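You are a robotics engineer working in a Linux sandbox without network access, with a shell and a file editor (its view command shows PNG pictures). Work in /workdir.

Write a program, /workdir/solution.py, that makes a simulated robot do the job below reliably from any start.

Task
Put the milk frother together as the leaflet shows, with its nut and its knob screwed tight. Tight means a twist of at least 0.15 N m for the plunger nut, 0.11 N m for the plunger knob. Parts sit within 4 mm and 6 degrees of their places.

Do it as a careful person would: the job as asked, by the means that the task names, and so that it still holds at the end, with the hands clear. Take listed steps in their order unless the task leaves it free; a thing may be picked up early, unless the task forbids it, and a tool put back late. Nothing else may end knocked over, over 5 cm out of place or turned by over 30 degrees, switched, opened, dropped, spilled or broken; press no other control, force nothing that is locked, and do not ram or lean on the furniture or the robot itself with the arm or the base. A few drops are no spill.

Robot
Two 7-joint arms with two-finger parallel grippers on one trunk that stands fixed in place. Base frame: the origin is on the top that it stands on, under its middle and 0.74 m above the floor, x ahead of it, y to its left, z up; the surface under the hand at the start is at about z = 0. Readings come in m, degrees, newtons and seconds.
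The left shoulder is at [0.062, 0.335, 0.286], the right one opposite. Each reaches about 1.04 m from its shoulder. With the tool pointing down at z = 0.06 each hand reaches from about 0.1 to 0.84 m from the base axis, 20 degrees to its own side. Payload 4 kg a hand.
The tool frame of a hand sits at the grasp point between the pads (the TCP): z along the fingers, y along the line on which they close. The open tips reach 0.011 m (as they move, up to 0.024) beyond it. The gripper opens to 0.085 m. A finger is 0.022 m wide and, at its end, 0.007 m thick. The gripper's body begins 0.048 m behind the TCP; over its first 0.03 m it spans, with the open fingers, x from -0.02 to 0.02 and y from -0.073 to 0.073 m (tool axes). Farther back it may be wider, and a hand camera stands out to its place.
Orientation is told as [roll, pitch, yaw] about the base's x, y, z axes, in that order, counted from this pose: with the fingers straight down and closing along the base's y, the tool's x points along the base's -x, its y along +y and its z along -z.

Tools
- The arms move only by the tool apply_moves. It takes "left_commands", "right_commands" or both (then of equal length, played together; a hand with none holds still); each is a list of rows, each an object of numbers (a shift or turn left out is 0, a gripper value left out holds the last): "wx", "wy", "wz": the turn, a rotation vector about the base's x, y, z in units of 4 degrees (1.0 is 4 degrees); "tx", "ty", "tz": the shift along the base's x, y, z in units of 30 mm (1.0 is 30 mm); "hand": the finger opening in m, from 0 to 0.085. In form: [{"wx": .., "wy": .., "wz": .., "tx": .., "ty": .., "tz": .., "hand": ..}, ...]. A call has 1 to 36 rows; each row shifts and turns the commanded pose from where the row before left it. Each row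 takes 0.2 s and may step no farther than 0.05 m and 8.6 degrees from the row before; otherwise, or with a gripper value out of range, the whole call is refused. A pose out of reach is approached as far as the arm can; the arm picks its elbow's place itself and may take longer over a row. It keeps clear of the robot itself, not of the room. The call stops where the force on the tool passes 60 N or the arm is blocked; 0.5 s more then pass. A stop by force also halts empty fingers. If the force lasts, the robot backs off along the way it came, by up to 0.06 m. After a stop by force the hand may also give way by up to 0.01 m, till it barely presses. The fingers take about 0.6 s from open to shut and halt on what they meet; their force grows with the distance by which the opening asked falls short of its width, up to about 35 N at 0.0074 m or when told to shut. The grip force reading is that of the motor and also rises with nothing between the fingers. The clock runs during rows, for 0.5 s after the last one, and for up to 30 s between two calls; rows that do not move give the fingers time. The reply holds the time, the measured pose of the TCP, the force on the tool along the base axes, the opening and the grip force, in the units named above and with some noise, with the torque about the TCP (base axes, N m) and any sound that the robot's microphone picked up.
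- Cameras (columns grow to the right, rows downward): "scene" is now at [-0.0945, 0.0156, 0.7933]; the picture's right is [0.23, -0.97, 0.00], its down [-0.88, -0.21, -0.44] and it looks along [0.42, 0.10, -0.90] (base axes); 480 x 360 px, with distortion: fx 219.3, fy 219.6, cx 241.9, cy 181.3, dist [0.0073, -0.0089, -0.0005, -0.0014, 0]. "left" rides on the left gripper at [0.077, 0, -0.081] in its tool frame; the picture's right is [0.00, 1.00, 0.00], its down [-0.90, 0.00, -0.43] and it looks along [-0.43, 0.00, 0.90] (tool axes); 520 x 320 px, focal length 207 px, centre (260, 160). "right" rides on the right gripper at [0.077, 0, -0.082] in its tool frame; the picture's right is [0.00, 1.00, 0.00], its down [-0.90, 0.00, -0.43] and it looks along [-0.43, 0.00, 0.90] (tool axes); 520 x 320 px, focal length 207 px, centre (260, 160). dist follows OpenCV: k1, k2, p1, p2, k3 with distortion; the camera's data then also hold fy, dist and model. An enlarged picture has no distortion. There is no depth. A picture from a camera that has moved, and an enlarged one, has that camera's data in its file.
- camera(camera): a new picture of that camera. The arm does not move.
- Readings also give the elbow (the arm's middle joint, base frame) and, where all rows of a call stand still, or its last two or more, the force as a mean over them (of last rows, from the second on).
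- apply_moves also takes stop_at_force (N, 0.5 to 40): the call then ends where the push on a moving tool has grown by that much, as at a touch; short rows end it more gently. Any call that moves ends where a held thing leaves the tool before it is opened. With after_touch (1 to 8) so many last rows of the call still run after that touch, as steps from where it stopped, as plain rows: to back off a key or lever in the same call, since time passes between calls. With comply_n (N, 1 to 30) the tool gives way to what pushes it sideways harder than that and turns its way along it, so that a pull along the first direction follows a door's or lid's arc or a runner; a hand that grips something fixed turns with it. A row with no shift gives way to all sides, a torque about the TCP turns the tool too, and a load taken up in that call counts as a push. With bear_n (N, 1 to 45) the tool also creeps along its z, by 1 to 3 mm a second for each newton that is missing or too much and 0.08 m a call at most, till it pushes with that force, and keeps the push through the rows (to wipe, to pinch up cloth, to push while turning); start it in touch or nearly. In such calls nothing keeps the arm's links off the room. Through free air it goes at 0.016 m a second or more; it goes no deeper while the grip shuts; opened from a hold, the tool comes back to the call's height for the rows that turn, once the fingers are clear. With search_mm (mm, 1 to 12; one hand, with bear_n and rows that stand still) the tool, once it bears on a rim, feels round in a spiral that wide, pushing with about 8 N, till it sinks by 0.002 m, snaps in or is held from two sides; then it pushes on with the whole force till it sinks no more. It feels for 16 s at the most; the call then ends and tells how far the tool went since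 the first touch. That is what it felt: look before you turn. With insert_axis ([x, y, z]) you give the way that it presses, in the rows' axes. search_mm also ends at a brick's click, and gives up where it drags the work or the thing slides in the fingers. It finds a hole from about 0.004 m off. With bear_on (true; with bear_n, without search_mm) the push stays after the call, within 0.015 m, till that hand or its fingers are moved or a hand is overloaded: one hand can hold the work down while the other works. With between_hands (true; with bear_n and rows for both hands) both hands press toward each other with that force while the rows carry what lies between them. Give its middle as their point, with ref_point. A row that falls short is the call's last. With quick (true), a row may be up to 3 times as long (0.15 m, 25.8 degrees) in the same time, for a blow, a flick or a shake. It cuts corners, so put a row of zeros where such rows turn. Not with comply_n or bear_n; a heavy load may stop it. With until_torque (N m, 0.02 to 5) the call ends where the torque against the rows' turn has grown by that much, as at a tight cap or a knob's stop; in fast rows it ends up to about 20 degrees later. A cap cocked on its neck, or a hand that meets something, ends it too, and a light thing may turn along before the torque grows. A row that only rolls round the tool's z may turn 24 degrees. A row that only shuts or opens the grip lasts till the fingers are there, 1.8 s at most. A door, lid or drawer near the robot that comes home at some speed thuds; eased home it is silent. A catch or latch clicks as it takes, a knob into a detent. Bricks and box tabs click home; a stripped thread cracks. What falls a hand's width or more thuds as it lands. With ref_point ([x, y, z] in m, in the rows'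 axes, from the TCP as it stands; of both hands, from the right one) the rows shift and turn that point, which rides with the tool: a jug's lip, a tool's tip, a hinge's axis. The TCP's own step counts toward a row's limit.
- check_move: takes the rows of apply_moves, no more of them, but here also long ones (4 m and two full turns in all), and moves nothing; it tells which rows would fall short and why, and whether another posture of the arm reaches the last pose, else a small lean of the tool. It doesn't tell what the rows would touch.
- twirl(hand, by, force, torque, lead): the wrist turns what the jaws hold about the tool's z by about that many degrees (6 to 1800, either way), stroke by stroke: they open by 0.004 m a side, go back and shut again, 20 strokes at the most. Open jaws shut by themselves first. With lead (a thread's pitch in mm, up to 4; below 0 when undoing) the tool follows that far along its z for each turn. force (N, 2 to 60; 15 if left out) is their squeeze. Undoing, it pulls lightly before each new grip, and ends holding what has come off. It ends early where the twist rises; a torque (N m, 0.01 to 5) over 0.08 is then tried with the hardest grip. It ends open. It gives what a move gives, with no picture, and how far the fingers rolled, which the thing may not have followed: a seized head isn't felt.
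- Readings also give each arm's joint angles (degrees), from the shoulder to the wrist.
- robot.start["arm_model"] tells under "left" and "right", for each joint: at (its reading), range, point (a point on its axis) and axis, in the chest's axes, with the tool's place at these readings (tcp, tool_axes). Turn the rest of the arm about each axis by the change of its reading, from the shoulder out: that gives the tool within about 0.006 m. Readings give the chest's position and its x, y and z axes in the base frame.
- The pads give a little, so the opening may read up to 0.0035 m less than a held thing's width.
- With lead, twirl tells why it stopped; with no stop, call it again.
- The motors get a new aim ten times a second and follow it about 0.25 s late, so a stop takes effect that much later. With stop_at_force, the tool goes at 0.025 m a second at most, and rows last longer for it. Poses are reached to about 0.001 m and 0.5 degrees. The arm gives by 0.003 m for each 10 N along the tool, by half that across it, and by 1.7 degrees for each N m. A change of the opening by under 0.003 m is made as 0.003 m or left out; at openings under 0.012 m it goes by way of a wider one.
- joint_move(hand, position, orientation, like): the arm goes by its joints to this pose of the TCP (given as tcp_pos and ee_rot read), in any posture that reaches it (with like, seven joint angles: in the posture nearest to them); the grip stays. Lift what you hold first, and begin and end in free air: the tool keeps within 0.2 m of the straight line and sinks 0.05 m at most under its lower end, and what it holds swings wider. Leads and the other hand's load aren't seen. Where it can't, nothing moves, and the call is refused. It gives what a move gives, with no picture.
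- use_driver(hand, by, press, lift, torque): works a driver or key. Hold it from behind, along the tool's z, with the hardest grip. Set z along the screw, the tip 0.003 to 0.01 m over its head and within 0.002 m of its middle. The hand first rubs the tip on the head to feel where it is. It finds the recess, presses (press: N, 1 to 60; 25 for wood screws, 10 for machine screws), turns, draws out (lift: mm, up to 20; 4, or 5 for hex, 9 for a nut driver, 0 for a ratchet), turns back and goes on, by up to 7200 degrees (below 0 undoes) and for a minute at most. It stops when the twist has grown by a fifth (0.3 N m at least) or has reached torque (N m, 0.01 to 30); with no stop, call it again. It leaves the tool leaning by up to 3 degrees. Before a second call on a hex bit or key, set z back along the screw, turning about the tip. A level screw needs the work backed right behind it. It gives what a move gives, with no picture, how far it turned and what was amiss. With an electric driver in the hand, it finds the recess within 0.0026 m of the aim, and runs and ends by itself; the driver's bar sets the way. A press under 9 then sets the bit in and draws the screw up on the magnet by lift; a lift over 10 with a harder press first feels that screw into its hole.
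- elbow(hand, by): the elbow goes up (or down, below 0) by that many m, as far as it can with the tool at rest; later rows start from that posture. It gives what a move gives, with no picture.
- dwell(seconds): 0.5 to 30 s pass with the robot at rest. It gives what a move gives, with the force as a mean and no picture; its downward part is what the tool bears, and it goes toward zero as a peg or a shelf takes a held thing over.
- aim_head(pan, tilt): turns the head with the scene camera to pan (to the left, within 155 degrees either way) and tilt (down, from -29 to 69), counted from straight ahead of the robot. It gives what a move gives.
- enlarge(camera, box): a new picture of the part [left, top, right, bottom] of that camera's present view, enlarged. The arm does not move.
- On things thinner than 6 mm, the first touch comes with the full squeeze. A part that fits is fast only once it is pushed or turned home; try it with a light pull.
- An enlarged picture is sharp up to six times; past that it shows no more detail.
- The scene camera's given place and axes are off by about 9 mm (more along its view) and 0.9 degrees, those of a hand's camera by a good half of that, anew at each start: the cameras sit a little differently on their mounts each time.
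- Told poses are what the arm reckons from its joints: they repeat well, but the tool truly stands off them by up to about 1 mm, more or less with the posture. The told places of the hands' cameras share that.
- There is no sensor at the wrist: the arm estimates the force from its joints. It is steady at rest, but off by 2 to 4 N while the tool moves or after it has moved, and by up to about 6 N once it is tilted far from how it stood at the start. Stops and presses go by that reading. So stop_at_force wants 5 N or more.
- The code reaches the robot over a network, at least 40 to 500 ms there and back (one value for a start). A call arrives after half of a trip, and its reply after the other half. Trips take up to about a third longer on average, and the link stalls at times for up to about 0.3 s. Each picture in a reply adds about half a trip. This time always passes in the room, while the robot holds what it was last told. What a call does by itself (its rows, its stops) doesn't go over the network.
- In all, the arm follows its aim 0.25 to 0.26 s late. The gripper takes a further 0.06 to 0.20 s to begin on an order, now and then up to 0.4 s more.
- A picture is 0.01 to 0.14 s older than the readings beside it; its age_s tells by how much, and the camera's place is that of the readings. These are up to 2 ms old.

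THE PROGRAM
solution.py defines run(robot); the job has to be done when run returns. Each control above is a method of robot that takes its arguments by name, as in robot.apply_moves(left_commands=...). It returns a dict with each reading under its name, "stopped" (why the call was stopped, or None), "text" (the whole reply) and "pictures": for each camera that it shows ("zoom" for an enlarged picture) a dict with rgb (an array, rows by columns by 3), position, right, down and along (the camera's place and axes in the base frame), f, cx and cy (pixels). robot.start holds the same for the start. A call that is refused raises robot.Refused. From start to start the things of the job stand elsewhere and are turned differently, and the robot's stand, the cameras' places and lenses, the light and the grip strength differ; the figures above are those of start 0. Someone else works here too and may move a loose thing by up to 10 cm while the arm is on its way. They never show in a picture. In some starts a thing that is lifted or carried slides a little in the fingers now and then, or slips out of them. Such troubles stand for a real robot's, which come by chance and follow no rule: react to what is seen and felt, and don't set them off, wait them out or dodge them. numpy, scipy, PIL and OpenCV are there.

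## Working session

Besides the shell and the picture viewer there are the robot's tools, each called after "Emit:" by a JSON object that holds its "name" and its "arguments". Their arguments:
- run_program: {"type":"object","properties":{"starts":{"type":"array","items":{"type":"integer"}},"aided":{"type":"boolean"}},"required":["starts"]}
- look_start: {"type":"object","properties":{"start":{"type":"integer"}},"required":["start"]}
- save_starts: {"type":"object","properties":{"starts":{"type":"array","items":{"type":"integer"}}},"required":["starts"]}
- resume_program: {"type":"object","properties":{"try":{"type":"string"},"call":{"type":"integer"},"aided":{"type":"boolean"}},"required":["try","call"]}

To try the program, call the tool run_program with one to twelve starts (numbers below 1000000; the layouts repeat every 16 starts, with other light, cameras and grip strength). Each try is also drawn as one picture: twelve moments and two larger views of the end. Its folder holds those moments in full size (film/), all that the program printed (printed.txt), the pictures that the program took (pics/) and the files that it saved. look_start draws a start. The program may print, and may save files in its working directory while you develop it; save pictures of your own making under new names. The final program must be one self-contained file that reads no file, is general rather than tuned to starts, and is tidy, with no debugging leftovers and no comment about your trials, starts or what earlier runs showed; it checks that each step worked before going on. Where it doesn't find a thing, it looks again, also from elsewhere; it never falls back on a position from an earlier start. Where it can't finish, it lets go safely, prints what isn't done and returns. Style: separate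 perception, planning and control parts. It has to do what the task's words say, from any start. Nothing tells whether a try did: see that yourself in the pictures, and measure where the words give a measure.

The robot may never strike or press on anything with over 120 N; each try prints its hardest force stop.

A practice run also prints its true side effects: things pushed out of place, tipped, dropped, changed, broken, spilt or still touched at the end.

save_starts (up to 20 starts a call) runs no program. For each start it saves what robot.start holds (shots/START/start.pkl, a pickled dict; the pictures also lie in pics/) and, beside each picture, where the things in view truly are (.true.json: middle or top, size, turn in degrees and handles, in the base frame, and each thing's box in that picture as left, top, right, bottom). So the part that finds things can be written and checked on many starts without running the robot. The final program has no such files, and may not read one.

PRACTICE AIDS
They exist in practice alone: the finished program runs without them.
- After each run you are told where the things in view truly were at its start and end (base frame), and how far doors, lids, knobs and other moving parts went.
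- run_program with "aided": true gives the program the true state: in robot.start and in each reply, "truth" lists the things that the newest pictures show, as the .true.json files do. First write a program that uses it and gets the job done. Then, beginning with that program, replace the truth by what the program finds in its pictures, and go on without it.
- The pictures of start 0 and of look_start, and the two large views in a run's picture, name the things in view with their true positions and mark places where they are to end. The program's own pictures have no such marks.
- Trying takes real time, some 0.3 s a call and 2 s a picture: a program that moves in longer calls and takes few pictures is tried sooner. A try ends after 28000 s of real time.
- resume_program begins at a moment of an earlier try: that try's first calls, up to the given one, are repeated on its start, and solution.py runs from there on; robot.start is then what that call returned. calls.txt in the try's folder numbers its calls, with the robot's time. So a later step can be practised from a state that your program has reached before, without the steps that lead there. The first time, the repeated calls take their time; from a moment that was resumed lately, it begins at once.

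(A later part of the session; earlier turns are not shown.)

```bash
cd /workdir && cat src/a_geometry.py src/b_parts.py src/c1_find.py
```

```text
"""Put a milk frother together as its leaflet shows.

Order of work: plunger into the jug; coarse sieve, spacer, fine sieve and nut onto its rod; the nut
screwed tight (for this the plunger comes out of the jug and goes back in); lid; knob screwed tight.

The file has five parts: geometry, perception, planning, control and the job itself.
Lengths are in metres, angles in degrees and forces in newtons. A pose is a 4 x 4 matrix in the
base frame. Functions on poses and points take whole arrays of them.
"""
from contextlib import contextmanager, suppress
from dataclasses import dataclass, replace
from functools import cached_property

import cv2
import numpy as np
from scipy.linalg import block_diag
from scipy.optimize import least_squares
from scipy.spatial import ConvexHull
from scipy.spatial.distance import cdist
from scipy.spatial.transform import Rotation

# ======================================================================================
# Geometry
# ======================================================================================

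UP = np.array([0.0, 0.0, 1.0])
FLAT = np.array([1.0, 1.0, 0.0])
TOOL_DOWN = np.diag([-1.0, 1.0, -1.0])


class Trouble(Exception):
    """A step did not work."""


def length(v):
    return np.linalg.norm(v, axis=-1)


def unit(v):
    v = np.asarray(v, float)
    return v / (length(v)[..., None] + 1e-12)


def dot(a, b):
    return np.sum(a * b, axis=-1)


def angle(a, b):
    return np.degrees(np.arccos(np.clip(dot(unit(a), unit(b)), -1, 1)))


def heading(azimuth):
    a = np.radians(azimuth)
    return np.stack([np.cos(a), np.sin(a), np.zeros_like(a)], -1)


def rotation(vector):
    """Rotation matrices from rotation vectors in degrees."""
    vector = np.asarray(vector, float)
    matrices = Rotation.from_rotvec(vector.reshape(-1, 3), degrees=True).as_matrix()
    return matrices.reshape(vector.shape + (3,))


def turn_between(start, end):
    """Rotation vectors, in degrees and base axes, that take one orientation to another."""
    change = end[..., :3, :3] @ np.swapaxes(start[..., :3, :3], -1, -2)
    vectors = Rotation.from_matrix(change.reshape(-1, 3, 3)).as_rotvec(degrees=True)
    return vectors.reshape(change.shape[:-1])


def axes(z, x_hint):
    """Orientation with the given z axis and its x axis as near to the hint as may be."""
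    z = unit(z)
    x = unit(x_hint - z * dot(z, x_hint)[..., None])
    return np.stack(np.broadcast_arrays(x, np.cross(z, x), z), -1)


def axes_round(z):
    """Some orientation with the given z axis."""
    return axes(z, np.eye(3)[np.argmin(np.abs(z))])


def pose(position, orientation):
    position = np.asarray(position, float)
    result = np.zeros(np.broadcast_shapes(position.shape[:-1], orientation.shape[:-2]) + (4, 4))
    result[..., :3, :3], result[..., :3, 3], result[..., 3, 3] = orientation, position, 1
    return result


def upright(position):
    return pose(position, np.eye(3))


def origin(poses):
    return poses[..., :3, 3]


def carry(poses, points):
    """Base-frame places of points that are given in the frame of each pose."""
    return np.asarray(points) @ np.swapaxes(poses[..., :3, :3], -1, -2) + origin(poses)[..., None, :]


def shifted(poses, shift):
    return pose(origin(poses) + shift, poses[..., :3, :3])


def backed(poses, distance):
    """Tool poses drawn back along the fingers."""
    return shifted(poses, -distance * poses[..., :3, 2])


def turned(poses, vector, pivot):
    spin = rotation(vector)
    lever = (spin @ (origin(poses) - pivot)[..., None])[..., 0]
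    return pose(pivot + lever, spin @ poses[..., :3, :3])


def between(start, end, count):
    """Evenly spaced poses after `start` up to `end`, along a new axis before the matrices."""
    share = np.arange(1, count + 1)[:, None] / count
    positions = origin(start)[..., None, :] + share * (origin(end) - origin(start))[..., None, :]
    spin = rotation(share * turn_between(start, end)[..., None, :])
    return pose(positions, spin @ start[..., None, :3, :3])


def route(*stations, step=0.03, turn=8.0):
    """Poses in short steps through the stations, the first station included."""
    stations = np.broadcast_arrays(*stations)
    legs = [stations[0][..., None, :, :]]
    for start, end in zip(stations, stations[1:]):
        steps = max(length(origin(end) - origin(start)).max() / step,
                    length(turn_between(start, end)).max() / turn)
        legs.append(between(start, end, max(1, int(np.ceil(steps)))))
    return np.concatenate(legs, -3)


# The parts. Each has its own frame: the origin in the middle of its underside, z along its bore.

JUG, PLUNGER, COARSE, SPACER = 'jug', 'plunger', 'coarse sieve', 'spacer'
FINE, NUT, LID, KNOB = 'fine sieve', 'nut', 'lid', 'knob'
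LOADED = 'plunger with its sieves'


@dataclass(frozen=True)
class Part:
    name: str
    drums: tuple            # cylinders that hold it: radius, bottom, top
    rings: tuple            # what tells it from afar: kind of surface, radius, height, whether it is there
    middle: float           # the height at which those rings place it
    plain: float            # the score from which those rings leave no doubt
    profile: tuple          # its outline from the bottom up: radius, height
    marks: tuple            # circles on its faces: radius, height, which way the face looks
    grip: float = 0.0       # height of the middle of the stretch that the pads take
    reach: float = 0.0      # how far the fingertips may go below that
    width: float = 0.0      # its width there
    disc: float = 0.0       # top of the disc that the fingertips stay above
    lean: float = 4.0       # how far the hand may lean from its axis to fit it
    tilts: tuple = ()       # at which it may come to rest, other than upright
    drops: tuple = (0, 10, 20, 30)      # tilts at which it may be put down
    fallen: dict = None     # what differs for taking it when it has fallen over
    reversible: bool = False

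    @property
    def radius(self):
        return max(drum[0] for drum in self.drums)

    @property
    def colour(self):
        return self.rings[0][0]

    def as_it_lies(self, place):
        return replace(self, **self.fallen) if self.fallen and angle(place[:3, 2], UP) > 45 else self


def sieve(name, colour):
    """One that lies on its hub is taken across its rim, turned on edge and let fall the right way up."""
    return Part(name, drums=((0.034, 0, 0.004), (0.010, 0.004, 0.011)),
                rings=((colour, 0.031, 0.004, True), (colour, 0.006, 0.010, True), (colour, 0.042, 0, False)),
                middle=0.004, plain=0.55,
                profile=((0.0338, 0), (0.0338, 0.0034), (0.0098, 0.0034), (0.0098, 0.0107)),
                marks=((0.0288, 0.0034, 1), (0.0032, 0.011, 1), (0.0288, 0, -1), (0.0098, 0, -1), (0.0032, 0, -1)),
                grip=0.0075, reach=0.0025, width=0.020, disc=0.004, lean=37, tilts=(14, 166, 180),
                fallen=dict(grip=0.002, width=0.0676, disc=0, drops=(55, 60, 65, 70, 180)))


def collar(name, colour, radius, height, chamfer, reach):
    return Part(name, drums=((radius, 0, height),),
                rings=((colour, 0.6 * radius, height / 2, True), ('ground', radius + 0.009, height / 2, True)),
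                middle=height / 2, plain=0.75,
                profile=((radius - chamfer, 0), (radius, chamfer), (radius, height - chamfer),
                         (radius - chamfer, height)),
                marks=((0.0033, 0, -1), (0.0033, height, 1)),
                grip=height / 2, reach=reach, width=2 * radius, lean=37, tilts=(20, 40, 65, 90), reversible=True)


PARTS = {part.name: part for part in (
    Part(JUG, drums=((0.039, 0, 0.105),),
         rings=(('grey', 0.018, 0.105, True), ('grey', 0.033, 0.105, True), ('gleam', 0.0385, 0.105, True),
                ('gleam', 0.032, 0.105, False), ('ground', 0.046, 0.105, True)),
         middle=0.105, plain=0.28, profile=(), marks=()),
    Part(PLUNGER, drums=((0.033, 0, 0.004), (0.003, 0.004, 0.150)),
         rings=(('grey', 0.031, 0.004, True), ('gleam', 0.031, 0.004, True), ('grey', 0.004, 0.004, True),
                ('ground', 0.022, 0.004, True), ('ground', 0.039, 0.004, True)),
         middle=0.004, plain=0.35, profile=((0.0327, 0), (0.0327, 0.003)), marks=((0.02885, 0.003, 1),),
         grip=0.136, reach=0.014, width=0.006, lean=25),
    Part(LOADED, drums=((0.034, 0, 0.030), (0.013, 0.030, 0.057), (0.003, 0.057, 0.150)),
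         rings=(('blue', 0.031, 0.029, True), ('blue', 0.042, 0.029, False), ('blue', 0.006, 0.029, False)),
         middle=0.029, plain=0.55, profile=((0.0338, 0.026), (0.0338, 0.0294)), marks=((0.0288, 0.0294, 1),),
         grip=0.136, reach=0.014, width=0.006, lean=12),
    sieve(COARSE, 'red'),
    collar(SPACER, 'yellow', 0.009, 0.011, chamfer=0.0006, reach=0.0035),
    sieve(FINE, 'blue'),
    collar(NUT, 'black', 0.0128, 0.014, chamfer=0.001, reach=0.0045),
    Part(LID, drums=((0.036, 0, 0.008), (0.041, 0.008, 0.011), (0.012, 0.011, 0.027)),
         rings=(('black', 0.012, 0.011, True), ('black', 0.024, 0.011, True), ('black', 0.034, 0.011, True),
                ('gleam', 0.042, 0.011, False), ('ground', 0.048, 0.011, True)),
         middle=0.011, plain=0.65, profile=((0.041, 0.008), (0.041, 0.0108), (0.0117, 0.0145), (0.0117, 0.0265)),
         marks=((0.0038, 0.027, 1),), grip=0.021, reach=0.0055, width=0.024, disc=0.0145, lean=37, tilts=(14,)),
    Part(KNOB, drums=((0.015, 0, 0.026),), rings=(('wood', 0.004, 0.011, True), ('wood', 0.010, 0.011, True)),
         middle=0.012, plain=0.48,
         profile=((0.009, 0), (0.0135, 0.0048), (0.015, 0.012), (0.0135, 0.020), (0.0085, 0.0248), (0.0005, 0.026)),
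         marks=((0.0033, 0, -1),), grip=0.012, reach=0.008, width=0.030, tilts=(47, 78, 101, 136, 172),
         drops=(0, 10, 20, 30, 60, 90)))}
ROD_END = replace(PARTS[PLUNGER], middle=0.150, profile=((0.003, 0.138), (0.003, 0.148), (0.002, 0.150)), marks=())
LID_FLANGE = replace(PARTS[LID], profile=PARTS[LID].profile[:2], marks=())
ROD_LENGTH = 0.150
SEATS = {COARSE: 0.004, SPACER: 0.015, FINE: 0.026, NUT: 0.037, LID: 0.093, KNOB: 0.139}     # up the plunger
NUT_THREAD = 0.006          # how far above its seat the nut meets its thread
MESH_PITCH = 0.0019         # of the fine sieve
BOARD_TOP = 0.010
JUG_FLOOR = 0.004
RIM_RADIUS = 0.03847
RIM_HEIGHT = 0.105
HANDLE = (0.056, 0.022, 0.015, 0.100)       # distance from the jug's axis, radius, bottom, top

# ======================================================================================
# Perception
# ======================================================================================

# Colours, as the logarithms of red over green and of blue over green.
HUES = {'grey': (0.04, -0.01), 'green': (-0.19, -0.20), 'wood': (0.25, -0.33),
        'red': (0.62, -0.03), 'yellow': (0.28, -0.85), 'blue': (-0.25, 0.36)}
CELL = 0.002                # of the maps that show the table from above


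def hues(rgb):
    logs = np.log(rgb + 4)
    return logs[..., ::2] - logs[..., 1:2]


def white_balanced(rgb):
    """The picture without its colour cast; most of any picture is grey, green or wood."""
    off = hues(cv2.blur(rgb, (5, 5))[::6, ::6]).reshape(-1, 1, 2) - np.float32(list(HUES.values())[:3])
    red, blue = np.median(off[np.arange(len(off)), length(off).argmin(1)], 0)
    return rgb * np.exp(np.float32([-red, 0, -blue]))


class View:
    """A picture with its camera."""

    def __init__(self, picture, mount=np.eye(4)):
        self.told = pose(picture['position'], axes(picture['along'], picture['right']))
        self.camera = self.told @ mount
        self.rgb = white_balanced(np.asarray(picture['rgb'], np.float32))
        self.focal, self.centre = picture['f'], np.array([picture['cx'], picture['cy']])
        self.size = np.array(self.rgb.shape[1::-1])
        self.blurs = {}

    @property
    def eye(self):
        return origin(self.camera)

    def project(self, points):
        local = (points - self.eye) @ self.camera[:3, :3]
        return self.centre + self.focal * local[..., :2] / np.maximum(local[..., 2:], 1e-3)

    def shows(self, points):
        pixels = self.project(points)
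        return ((pixels > 1) & (pixels < self.size - 2)).all(-1)

    def sample(self, image, points, outside=cv2.BORDER_CONSTANT):
        """The values of an image of this view at points in space."""
        pixels = self.project(points).reshape(-1, 2).astype(np.float32)
        padded = np.resize(pixels, (len(pixels) // 1024 + 1, 1024, 2))
        values = cv2.remap(image, padded, None, cv2.INTER_LINEAR, borderMode=outside)
        return values.reshape(-1, *image.shape[2:])[:len(pixels)].reshape(points.shape[:-1] + image.shape[2:])

    def blurred(self, width):
        width = max(0.8, round(float(width) * 2) / 2)
        if width not in self.blurs:
            self.blurs[width] = cv2.GaussianBlur(self.rgb, (0, 0), width)
        return self.blurs[width]

    def slide(self, point, height):
        """The point at that height which is seen in the same place."""
        return self.eye + (point - self.eye) * ((height - self.eye[2]) / (point[..., 2] - self.eye[2]))[..., None]

    @cached_property
    def kinds(self):
        """For each kind of surface, how much each pixel looks like it (0 to 1)."""
        logs = np.log(self.blurred(0.8) + 4)
        nearness = -np.sum((hues(self.blurred(0.8))[..., None, :] - np.float32(list(HUES.values()))) ** 2, -1) / 0.02
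        shares = np.exp(nearness - nearness.max(-1, keepdims=True))
        kinds = dict(zip(HUES, np.moveaxis(shares / shares.sum(-1, keepdims=True), -1, 0).copy()))
        kinds['ground'] = kinds['green'] + kinds['wood']
        light = logs.max(-1)
        usual = np.average(light, weights=kinds['ground'] + 1e-6)
        kinds['black'] = kinds['grey'] * np.clip((usual - light - 0.05) / 0.3, 0, 1)
        lines = cv2.morphologyEx(logs.min(-1), cv2.MORPH_TOPHAT, np.ones((9, 9), np.uint8))
        kinds['gleam'] = cv2.dilate(np.clip(lines / 0.25, 0, 1), np.ones((2, 2), np.uint8))
        return {kind: np.float32(image) for kind, image in kinds.items()}


def table_grid(middle, half_width, frame=np.eye(3)):
    steps = np.arange(-half_width, half_width, CELL)
    return middle * FLAT + steps[:, None, None] * frame[:, 0] + steps[None, :, None] * frame[:, 1]


def ring_mean(image, radius):
    size = int(radius / CELL) + 2
    rows, columns = np.mgrid[-size:size + 1, -size:size + 1]
    ring = np.clip(1 - np.abs(np.hypot(rows, columns) - radius / CELL), 0, None)
    return cv2.filter2D(image, -1, np.float32(ring / ring.sum()), borderType=cv2.BORDER_CONSTANT)


def roundness(view, centres, radius):
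    """How well the picture shows the outline of a ball at each of these places."""
    sight = np.swapaxes(axes(centres - view.eye, view.camera[:3, 0]), -1, -2)
    outward, along = (heading(np.arange(start, start + 360, 18)) @ sight for start in (0, 90))
    outline, contrasts = centres[..., None, :] + radius * outward, []
    for way in (outward, along):
        before, after = (view.sample(view.blurred(0.8), outline + step * way, cv2.BORDER_REPLICATE)
                         for step in (-0.0013, 0.0013))
        contrasts.append(length(after - before) / (before.mean(-1) + 20))
    across, along = contrasts
    return np.mean((across - along) / (across + along + 0.05), -1)


def sightings(view, name, grid):
    """Where on the table a part may be, as (score, the middle of the part), best first."""
    part, scores = PARTS[name], np.ones(grid.shape[:2], np.float32)
    for kind, radius, height, wanted in part.rings:
        seen = view.sample(view.kinds[kind], grid + (height + BOARD_TOP / 2) * UP)
        share = np.clip(ring_mean(seen, radius), 0, 1)
        scores *= share if wanted else 1 - share
    middles = grid + (part.middle + BOARD_TOP / 2) * UP
    if name == KNOB:
        scores[scores < 0.4] = 0
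        scores[scores > 0] *= roundness(view, middles[scores > 0], part.radius)
    smooth = cv2.GaussianBlur(scores, (0, 0), 1.5) if part.reversible else scores
    peaks = np.argwhere((smooth == cv2.dilate(smooth, np.ones((15, 15), np.uint8))) & (scores > 0.03))
    found = [(float(scores[row, column]), middles[row, column]) for row, column in peaks]
    return sorted(found, key=lambda sighting: -sighting[0])[:8]


class Board:
    """The green board: x along it, y towards the back of the table."""

    def __init__(self, view):
        grid = table_grid(np.array([0.35, 0.0, 0.0]), 0.7) + BOARD_TOP * UP
        green = cv2.morphologyEx(np.uint8(view.sample(view.kinds['green'], grid) > 0.5),
                                 cv2.MORPH_OPEN, np.ones((9, 9), np.uint8))
        count, labels, stats, _ = cv2.connectedComponentsWithStats(cv2.dilate(green, np.ones((21, 21), np.uint8)))
        if count < 2:
            raise Trouble('the board is not in view')
        points = grid[(labels == 1 + stats[1:, cv2.CC_STAT_AREA].argmax()) & (green > 0)] * FLAT
        frames = rotation(np.arange(-180, 0, 0.5)[:, None] * UP)
        low, high = np.percentile(points[::5] @ frames, (0.3, 99.7), axis=1)
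        spans = (high - low)[:, :2]
        best = np.argmin(spans.prod(-1) + (spans[:, 0] < spans[:, 1]))
        self.place = pose(frames[best] @ (low + high)[best] / 2, frames[best])
        self.half_size = spans[best] / 2


class Backdrop:
    """Where the free table ends behind the board: at the leaflet's foot, or else at the wall."""

    HALF_WIDTH = 0.6

    def __init__(self, view, board):
        self.place = board.place
        grid = table_grid(origin(board.place), self.HALF_WIDTH, board.place[:3, :3])
        covered = cv2.medianBlur(np.uint8(view.sample(1 - view.kinds['ground'], grid) > 0.5), 25)
        self.bare = grid[::5, ::5][covered[::5, ::5] == 0]
        covered = cv2.morphologyEx(covered, cv2.MORPH_OPEN, np.ones((55, 21), np.uint8))
        behind = np.arange(covered.shape[1]) * CELL - self.HALF_WIDTH
        feet = np.where(covered & (behind > board.half_size[1]), behind, self.HALF_WIDTH).min(1)
        self.feet = cv2.erode(feet[None], np.ones((1, 41), np.uint8))[0]

    def depth(self, points):
        """How far points are behind that line."""
        local = (points[..., :3] - origin(self.place)) @ self.place[:3, :2]
        return local[..., 1] - np.interp((local[..., 0] + self.HALF_WIDTH) / CELL,
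                                         np.arange(len(self.feet)), self.feet)
```

```bash
cd /workdir && cat src/c2_fit.py src/c3_jug.py src/c4_places.py src/e_control.py
```

```text
def outline(part, places, eye):
    """Points on a part's edges as seen from the eye, the way across each edge, and which are in sight."""
    eyes = carry(np.linalg.inv(places), [eye])
    corners = np.array(part.profile).reshape(-1, 2)
    sides = unit(np.diff(corners, axis=0)[:, ::-1] * [1, -1])
    faces = np.r_[[(0, -1)], sides, [(0, 1)]]
    circles = [(*corner, below, above) for corner, below, above in zip(corners, faces, faces[1:])]
    circles += [(radius, height, np.array([0, way]), np.array([1, way])) for radius, height, way in part.marks]
    points, tangents, seen = [], [], []
    for index, (radius, height, below, above) in enumerate(circles):
        out = heading(np.linspace(0, 360, 24 if radius < 0.006 else 48, endpoint=False))
        ring = radius * out + height * UP
        first, second = (dot(unit(eyes - ring), face[0] * out + face[1] * UP) for face in (below, above))
        if index >= len(corners):
            visible = first > 0.2
        else:
            convex = below[0] * above[1] - below[1] * above[0] > 0
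            crease = (np.minimum(first, second) > 0.15) & (dot(below, above) < 0.72)
            visible = crease | (convex & (first * second < 0))
        points.append(np.broadcast_to(ring, visible.shape + (3,)))
        tangents.append(np.broadcast_to(np.cross(UP, out), visible.shape + (3,)))
        seen.append(visible)

    # Each side also shows two straight edges, where the line of sight grazes it.
    bearing = np.degrees(np.arctan2(eyes[..., 1], eyes[..., 0]))
    for low, high, side in zip(corners, corners[1:], sides):
        count = int(min(10, 12 * length(high - low) / corners[:, 0].max()))
        if side[0] < 0.3 or count == 0:
            continue
        cosine = (dot(low, side) - side[1] * eyes[..., 2]) / (side[0] * length(eyes[..., :2]) + 1e-9)
        out = heading(bearing + np.repeat([-1, 1], count) * np.degrees(np.arccos(np.clip(cosine, -1, 1))))
        radius, height = np.tile(np.linspace(low, high, count + 2)[1:-1], (2, 1)).T
        points.append(radius[:, None] * out + height[:, None] * UP)
        tangents.append((high - low)[0] * out + (high - low)[1] * UP)
        seen.append(np.broadcast_to((np.abs(cosine) < 1) & (np.abs(unit(eyes)[..., 2]) < 0.97), out.shape[:-1]))
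    points = carry(places, np.concatenate(points, -2))
    tangents = np.concatenate(tangents, -2) @ np.swapaxes(places[..., :3, :3], -1, -2)
    return points, unit(np.cross(tangents, points - eye)), np.concatenate(seen, -1)


def edges(view, points, normals, reach):
    """How far along its normal the edge near each point lies, and how clear it is (0 to 1)."""
    pixel = np.median(length(points - view.eye)) / view.focal
    step = max(reach / 8, 0.7 * pixel)
    count = int(np.ceil(reach / step)) + 2
    offsets = np.arange(-count, count + 1) * step
    lines = view.sample(view.blurred(0.7 * step / pixel),
                        points[..., None, :] + offsets[:, None] * normals[..., None, :], cv2.BORDER_REPLICATE)
    slopes = length(lines[..., 2:, :] - lines[..., :-2, :]) / (lines.mean((-1, -2))[..., None] + 20)
    tops = (slopes[..., 1:-1] >= slopes[..., 2:]) & (slopes[..., 1:-1] >= slopes[..., :-2])
    clearness = tops * slopes[..., 1:-1] / (slopes[..., 1:-1] + 0.1)
    best = np.argmax(clearness * (1 - 0.4 * (offsets[2:-2] / offsets[-3]) ** 2), -1)[..., None]
    before, peak, after = (np.take_along_axis(slopes, best + shift, -1)[..., 0] for shift in range(3))
    fraction = np.clip((after - before) / (2 * (2 * peak - before - after) + 1e-9), -0.5, 0.5)
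    return offsets[2:-2][best[..., 0]] + step * fraction, np.take_along_axis(clearness, best, -1)[..., 0], pixel


def robust_solution(rows, misses, weights, scale, prior, wanted):
    """Least squares that heeds misses far beyond the scale little, drawn toward `wanted` by the prior."""
    change = np.zeros(wanted.shape)
    for widen in (4, 2, 1, 1):
        left = misses - (rows @ change[..., None])[..., 0]
        heeded = np.swapaxes(rows * (weights / (1 + (left / (widen * scale)) ** 2) ** 2)[..., None], -1, -2)
        heeded /= 10 * scale ** 2
        change = np.linalg.solve(heeded @ rows + prior,
                                 heeded @ misses[..., None] + prior @ wanted[..., None])[..., 0]
    return change


def fit(views, part, guesses, play, tilt, reach=0.003, hidden=None):
    """Fit a part's outline to the pictures, from each of the guesses.

    The columns of `play` tell how far its middle may well be off in three ways, `tilt` how far its axis may.
    Returns the places and, for each, how much of the outline the pictures bear out (0 to 1).
    """
    prior = np.linalg.inv(block_diag(play @ play.T, np.radians(tilt) ** 2 * np.eye(3)))
    places = guesses
    for reach in reach * np.array([1, 1, 0.6, 0.4, 0.25, 0.15, 0.1, 0.1]):
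        middles = carry(places, [part.middle * UP])
        rows, misses, weights, seens, nearness = [], [], [], [], []
        for view in views:
            points, normals, seen = outline(part, places, view.eye)
            seen = seen & view.shows(points) & (True if hidden is None else ~hidden(points))
            miss, clearness, pixel = edges(view, points, normals, reach)
            rows.append(np.concatenate([normals, np.cross(points - middles, normals)], -1))
            misses.append(miss), seens.append(seen), weights.append(seen * clearness)
            nearness.append(np.exp(-(miss / max(0.00025, pixel)) ** 2 / 2))
        rows = np.concatenate(rows, -2)
        misses, weights, seens, nearness = (np.concatenate(a, -1) for a in (misses, weights, seens, nearness))
        back = np.concatenate([(carry(guesses, [part.middle * UP]) - middles)[..., 0, :],
                               np.radians(turn_between(places, guesses))], -1)
        change = robust_solution(rows, misses, weights, max(reach / 4, 0.0002), prior, back)
        places = shifted(turned(places, np.degrees(change[..., 3:]), middles[..., 0, :]), change[..., :3])
    return places, np.sum(weights * nearness, -1) / np.maximum(seens.sum(-1), 30)


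def lowest(part, axis):
    """The height of a part's lowest point over its origin, with its axis as given."""
    radius, height = np.array(part.profile + ((part.drums[0][0], 0),) * (part.radius > 0.02)).T
    return np.min(axis[..., 2:] * height - length(axis * FLAT)[..., None] * radius, -1)


def ways_to_lie(name, view, middle):
    """The ways in which a part that is seen there may lie, on the table and on the board."""
    part = PARTS[name]
    turns = np.array([0 * UP] + [tilt * heading(bearing) for tilt in part.tilts for bearing in range(0, 360, 30)])
    frames = np.repeat(rotation(turns), 2, 0)
    axis = frames[..., 2]
    heights = np.tile([0, BOARD_TOP], len(turns)) - lowest(part, axis) + part.middle * axis[:, 2]
    return pose(view.slide(middle, heights) - part.middle * axis, frames)


def rim_points(view, middle):
    """Points on the bright line of the jug's rim, whose middle is seen near that place."""
    points = middle + np.arange(0.032, 0.045, 0.00015)[:, None] * heading(np.arange(0, 360, 3))[:, None]
    colours = cv2.GaussianBlur(view.sample(view.blurred(0.8), points), (13, 1), 2)
    light = 2 * np.log(colours.min(-1) + 4) - np.log(colours.max(-1) + 4)
    ridge = light[:, 8:-8] - np.maximum(light[:, :-16], light[:, 16:])
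    return points[np.arange(len(points)), ridge.argmax(1) + 8][ridge.max(1) > 0.05]


def fit_rim(views, middles, mount_play):
    """The camera's mount, the middle of the rim, and the share of the rim that each view bears out."""
    height = middles[0][2]
    sights = [(rim_points(view, middle) - view.eye) @ view.camera[:3, :3] for view, middle in zip(views, middles)]

    def misses(values):
        for view, sight in zip(views, sights):
            camera = view.camera @ pose(values[:3] / 1000, rotation(values[3:6]))
            rays = sight @ camera[:3, :3].T
            hits = origin(camera) + rays * (height - camera[2, 3]) / rays[:, 2:]
            yield (length(hits[:, :2] - values[6:] / 1000) - RIM_RADIUS) / 0.0002

    values = np.r_[np.zeros(6), 1000 * np.mean(middles, 0)[:2]]
    for loss in ('soft_l1', 'cauchy'):
        values = least_squares(lambda v: np.concatenate([*misses(v), v[:6] / mount_play]), values, loss=loss).x
    shares = [np.sum(np.abs(miss) < 2) / 120 for miss in misses(values)]
    return pose(values[:3] / 1000, rotation(values[3:6])), np.r_[values[6:] / 1000, height], min(shares)


def handle_bearing(views, foot):
    """The direction in which the black handle stands out from a jug with its foot at that place."""
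    bearings = np.arange(0, 360, 3)
    points = foot + 0.092 * UP + np.arange(0.046, 0.072, 0.002)[:, None] * heading(bearings)[:, None]
    black = sum(view.sample(view.kinds['black'], points).mean(1) for view in views)
    return bearings[np.argmax(2 * black - np.roll(black, 6) - np.roll(black, -6))]


def lying_place(view, name, middle):
    """How a part lies that is seen at that place, and how well the picture bears that out."""
    part = PARTS[name]
    for _ in range(2):
        guesses = ways_to_lie(name, view, middle)
        places, scores = fit([view], part, guesses, np.diag([0.003, 0.003, 0.002]), 12)
        scores = scores - 0.03 * (angle(places[:, :3, 2], UP) > 3) * (name == KNOB)
        place = places[np.argmax(scores)]
        middle = carry(place, [part.middle * UP])[0]
    if part.reversible and place[2, 2] < 0:
        place = turned(place, 180 * place[:3, 0], middle)
    if angle(place[:3, 2], UP) < 2.5:
        ground = BOARD_TOP * (origin(place)[2] > BOARD_TOP / 2)
        if abs(origin(place)[2] - ground) < 0.004:
            place = upright(view.slide(middle, ground + part.middle) - part.middle * UP)
    return place, scores.max()


def behind_fingers(tool, opening, eye):
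    """A test of which points the fingers hide from the eye."""
    def hidden(points):
        local = (points - origin(tool)) @ tool[:3, :3]
        way = unit((eye - points) @ tool[:3, :3])
        x, y, z = np.moveaxis(local[..., None, :] + np.arange(0, 0.06, 0.003)[:, None] * way[..., None, :], -1, 0)
        half_width = np.where(z > -0.012, PAD_HALF_WIDTH + 0.0015, 0.022)
        return ((np.abs(x) < half_width) & (np.abs(y) > opening / 2 - 0.0008) & (z < FINGERTIP + 0.001)).any(-1)
    return hidden


def held_place(view, part, place, tool, opening):
    """Where a held part is that may have slid or swung between the pads, and how sure that is."""
    x, y, z = tool[:3, :3].T
    down = unit(y * y[2] - UP)
    sunk = np.outer((0, 0.002, 0.004, 0.006), down)
    slid = np.array([across * x + along * z for across in (0, -0.004, 0.004) for along in (0, -0.003, 0.004)])
    hidden, found = behind_fingers(tool, opening, view.eye), []
    for slides, sideways, swings, tilt, doubt in ((sunk, 0.0003, [0], 0.2, 0), (slid, 0.002, [0], 0.2, 0.04),
                                                  (slid, 0.002, [0, -3, 3, -8, 8, -16, 16, -30, 30], 6, 0.07)):
        swung = turned(place, np.outer(swings, y), carry(place, [part.grip * UP])[0])
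        guesses = shifted(swung[:, None], slides).reshape(-1, 4, 4)
        play = np.c_[sideways * np.cross(y, down), 0.002 * y, 0.002 * down]
        places, scores = fit([view], part, guesses, play, tilt, 0.0025, hidden)
        found.append((places[np.argmax(scores)], scores.max() - doubt))
    return max(found, key=lambda result: result[1])


def colour_round_rod(view, middle):
    """The colour that is seen close round the rod at that place in the jug, where all colours are pale."""
    ring = view.sample(view.blurred(0.8), middle + 0.0065 * heading(np.arange(0, 360, 15)))
    hue = HUES['grey'] + 2.5 * (np.median(hues(ring), 0) - HUES['grey'])
    return min(('black', 'red', 'yellow', 'blue'), key=lambda colour: length(hue - HUES.get(colour, HUES['grey'])))


def mesh_bearing(view, middle):
    """The direction, up to quarter turns, in which the wires of the level fine sieve run."""
    steps = np.arange(-96, 96) * 0.0003
    offsets = steps[:, None, None] * heading(0) + steps[None, :, None] * heading(90)
    mesh = view.sample(view.rgb, middle + offsets).mean(-1)
    mesh = (mesh - cv2.GaussianBlur(mesh, (0, 0), 4)) * (np.abs(length(offsets) - 0.021) < 0.007)
    waves = np.fft.fftfreq(512, 0.0003)
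    waves = waves[:, None] + 1j * waves[None, :]
    power = np.abs(np.fft.fft2(mesh, (512, 512))) ** 4 * (np.abs(np.abs(waves) * MESH_PITCH - 1) < 0.15)
    return np.degrees(np.angle(np.sum(power * waves ** 4))) / 4


def standing_place(views, part, foot, across, along, hidden=None):
    """Where an upright part is that may be so far from `foot` across and along its axis, and how sure that is."""
    sideways, upward = (np.arange(-spread, spread + 1e-6, 0.002) for spread in (across, along))
    guesses = upright(foot + np.array([(x, y, z) for x in sideways for y in sideways for z in upward]))
    play = np.diag(np.clip((across, across, along), 0.0001, 0.002))
    places, scores = fit(views, part, guesses, play, 0.3, 0.0015, hidden)
    return origin(places[np.argmax(scores)]), scores.max()


# ======================================================================================
# Control
# ======================================================================================

ROWS_PER_CALL = 36
SHUT = 0.0
TOUCH = 6.0                 # the force that counts as a touch
STIFFNESS = 2400.0          # of the arm against a push from below, at most


class Link:
    """The robot, with its latest readings."""

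    def __init__(self, robot):
        self.robot = robot
        self.readings = dict(robot.start)

    def call(self, control, **arguments):
        try:
            reply = getattr(self.robot, control)(**arguments)
        except self.robot.Refused as refusal:
            raise Trouble(f'{control} was refused: {refusal}') from None
        self.readings.update(reply)
        return reply


class Camera:
    """A camera that rides on something whose pose is known."""

    def __init__(self, link, name, carrier):
        self.link, self.name, self.carrier = link, name, carrier
        self.whole = View(link.robot.start['pictures'][name])
        self.seat = np.linalg.inv(carrier()) @ self.whole.told
        self.mount = np.eye(4)          # its true pose in the frame of its told pose

    def look(self, point=None, span=None):
        """A new picture: the whole view, or enlarged to show a span of so many metres round a point."""
        size = self.whole.size
        middle, half = size / 2, size / 2
        if point is not None:
            local = carry(np.linalg.inv(self.carrier() @ self.seat @ self.mount), [point])[0]
            scale = self.whole.focal / max(local[2], 0.01)
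            half = half * np.clip(scale * span / size[1], 1 / 6, 1)
            middle = np.clip(self.whole.centre + scale * local[:2], half, size - half)
        reply = self.link.call('enlarge', camera=self.name, box=np.r_[middle - half, middle + half].tolist())
        view = View(reply['pictures']['zoom'], self.mount)
        self.seat = np.linalg.inv(self.carrier()) @ view.told
        return view


def rows_along(poses):
    """Rows for apply_moves that step from each pose to the next."""
    steps = np.c_[np.diff(origin(poses), axis=0) / 0.03, turn_between(poses[:-1], poses[1:]) / 4]
    return [dict(zip(('tx', 'ty', 'tz', 'wx', 'wy', 'wz'), map(float, step))) for step in steps]


class Arm:
    """One arm with its gripper and hand camera."""

    def __init__(self, link, side):
        self.link, self.side = link, side
        self.chain = Chain(link.readings, side)
        self.camera = Camera(link, side, lambda: self.pose)

    def reading(self, name):
        return np.array(self.link.readings[f'{self.side}_{name}'], float)

    @property
    def pose(self):
        turn = Rotation.from_euler('xyz', self.reading('ee_rot'), degrees=True).as_matrix()
        return pose(self.reading('tcp_pos'), turn @ TOOL_DOWN)

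    @property
    def joints(self):
        return self.reading('joint angles')

    @property
    def opening(self):
        return float(self.reading('opening'))

    def balls(self):
        return self.chain.balls(self.joints, hand_balls(self.opening))

    def holds(self, part):
        return -0.0035 < self.opening - part.width < 0.003

    def upthrust(self):
        """The upward force on the tool at rest."""
        self.link.call('dwell', seconds=0.5)
        return float(self.reading('wrist_force')[2])

    def twist(self):
        """The torque on the tool at rest about the vertical."""
        self.link.call('dwell', seconds=0.5)
        return float(self.reading('torque')[2])

    def play(self, rows, **options):
        """Run the rows; tell why they were stopped, if they were."""
        for first in range(0, len(rows), ROWS_PER_CALL):
            commands = {f'{self.side}_commands': rows[first:first + ROWS_PER_CALL]}
            stopped = self.link.call('apply_moves', **commands, **options)['stopped']
            if stopped:
                return stopped
        return None

    def move(self, rows):
        stopped = self.play(rows)
        if stopped:
            raise Trouble(f'the {self.side} arm was stopped: {stopped}')

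    def go(self, *stations, step=0.03, within=0.004):
        """Go in straight lines through free air, and take out what error is left."""
        for _ in range(3):
            self.move(rows_along(route(self.pose, *stations, step=step)) + [{}])
            stations = stations[-1:]
            error = length(origin(self.pose) - origin(stations[0]))
            if error < within:
                return
        if error > 0.004:
            raise Trouble(f'the {self.side} arm did not get there')

    def settle(self, *stations):
        self.go(*stations, step=0.02, within=0.0003)

    def touch(self, target, step=0.0015):
        """Creep toward a pose; tell whether something was met on the way."""
        return self.play(rows_along(route(self.pose, target, step=step)) + [{}], stop_at_force=TOUCH) is not None

    def swing(self, joints, target):
        """Go by the joints to a pose, in the given posture."""
        if np.abs(joints - self.joints).max() < 10:
            self.go(target)
            return
        turn = Rotation.from_matrix(target[:3, :3] @ TOOL_DOWN).as_euler('xyz', degrees=True)
        try:
            stopped = self.link.call('joint_move', hand=self.side, position=origin(target).tolist(),
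                                     orientation=turn.tolist(), like=joints.tolist())['stopped']
        except Trouble:
            if joints[5] * self.joints[5] < 0:
                raise
            self.go(*self.chain.forward(np.linspace(self.joints, joints, 12)[1:-1])[0], target)
            return
        if stopped:
            raise Trouble(f'the {self.side} arm was stopped: {stopped}')

    def grip(self, opening):
        self.move([{'hand': float(np.clip(opening, 0, 0.085))}])

    def release(self):
        self.grip(self.opening + 0.012)

    def spin(self, degrees, rise=0.0, step=8.5):
        """Turn the tool anticlockwise about the vertical."""
        count = max(1, int(np.ceil(abs(degrees) / step)))
        self.move([{'wz': float(degrees / count / 4), 'tz': float(rise / count / 0.03)}] * count)

    def wind_to(self, wrist, rise=0.0):
        """Turn the downward tool until the last joint reads so much."""
        self.spin(self.chain.wrist(self.joints) - wrist, rise)

    def sink(self, depth):
        self.move([{'tz': -depth / 0.06}] * 2)

    @contextmanager
    def pressing(self, force, unloaded):
        """Bear down with that force, over what the tool reads when unloaded, for the length of the block."""
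        depth = 0.0
        for _ in range(8):
            lacking = force - (self.upthrust() - unloaded)
            if lacking < 1 or depth > 0.02:
                break
            step = min(lacking / STIFFNESS, 0.005)
            self.sink(step)
            depth += step
        try:
            if lacking > 3:
                raise Trouble(f'the {self.side} hand found nothing firm to press on')
            yield
        finally:
            self.play([{'tz': depth / 0.06}] * 2)

    def withdraw(self):
        """Let go, draw back along the fingers and rise."""
        if origin(self.pose)[2] < TRAVEL_HEIGHT - 0.01:
            self.release()
            self.go(backed(self.pose, 0.06), raised(backed(self.pose, READY)))


class Rig:
    """Both arms and the head camera, in the scene."""

    def __init__(self, robot):
        self.link = Link(robot)
        self.arms = {side: Arm(self.link, side) for side in SIDES}
        self.head = Camera(self.link, 'scene', lambda: np.eye(4))
        self.scene = Scene()
        self.planner = Planner(self.scene, self.arms)

    def balls(self):
        return np.concatenate([MAST] + [np.r_[arm.chain.column, arm.balls()] for arm in self.arms.values()])

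    def start(self, plan, task):
        """Go to the first station of a plan."""
        if plan is None:
            raise Trouble(f'no way was found to {task}')
        arm = self.arms[plan.side]
        if plan.via is not None:
            arm.swing(plan.via, arm.chain.forward(plan.via)[0])
        arm.swing(plan.joints, plan.stations[0])
        return arm

    def make_room(self, plan):
        """Get the other arm out of a plan's way; tell whether that can be done."""
        other = self.planner.other(plan.side)
        if gap(other.balls(), plan.swept) > 0.07:
            return True
        rest = self.planner.rest(other.side, plan.swept)
        if rest is not None:
            self.start(rest, 'make room')
        return rest is not None

    def begin(self, plan, task):
        return self.start(plan if plan is not None and self.make_room(plan) else None, task)

    def retire(self):
        """Take both arms to their resting places."""
        for side in SIDES:
            rest = self.planner.rest(side, self.planner.other(side).balls())
            if rest is not None:
                self.start(rest, 'rest')
```

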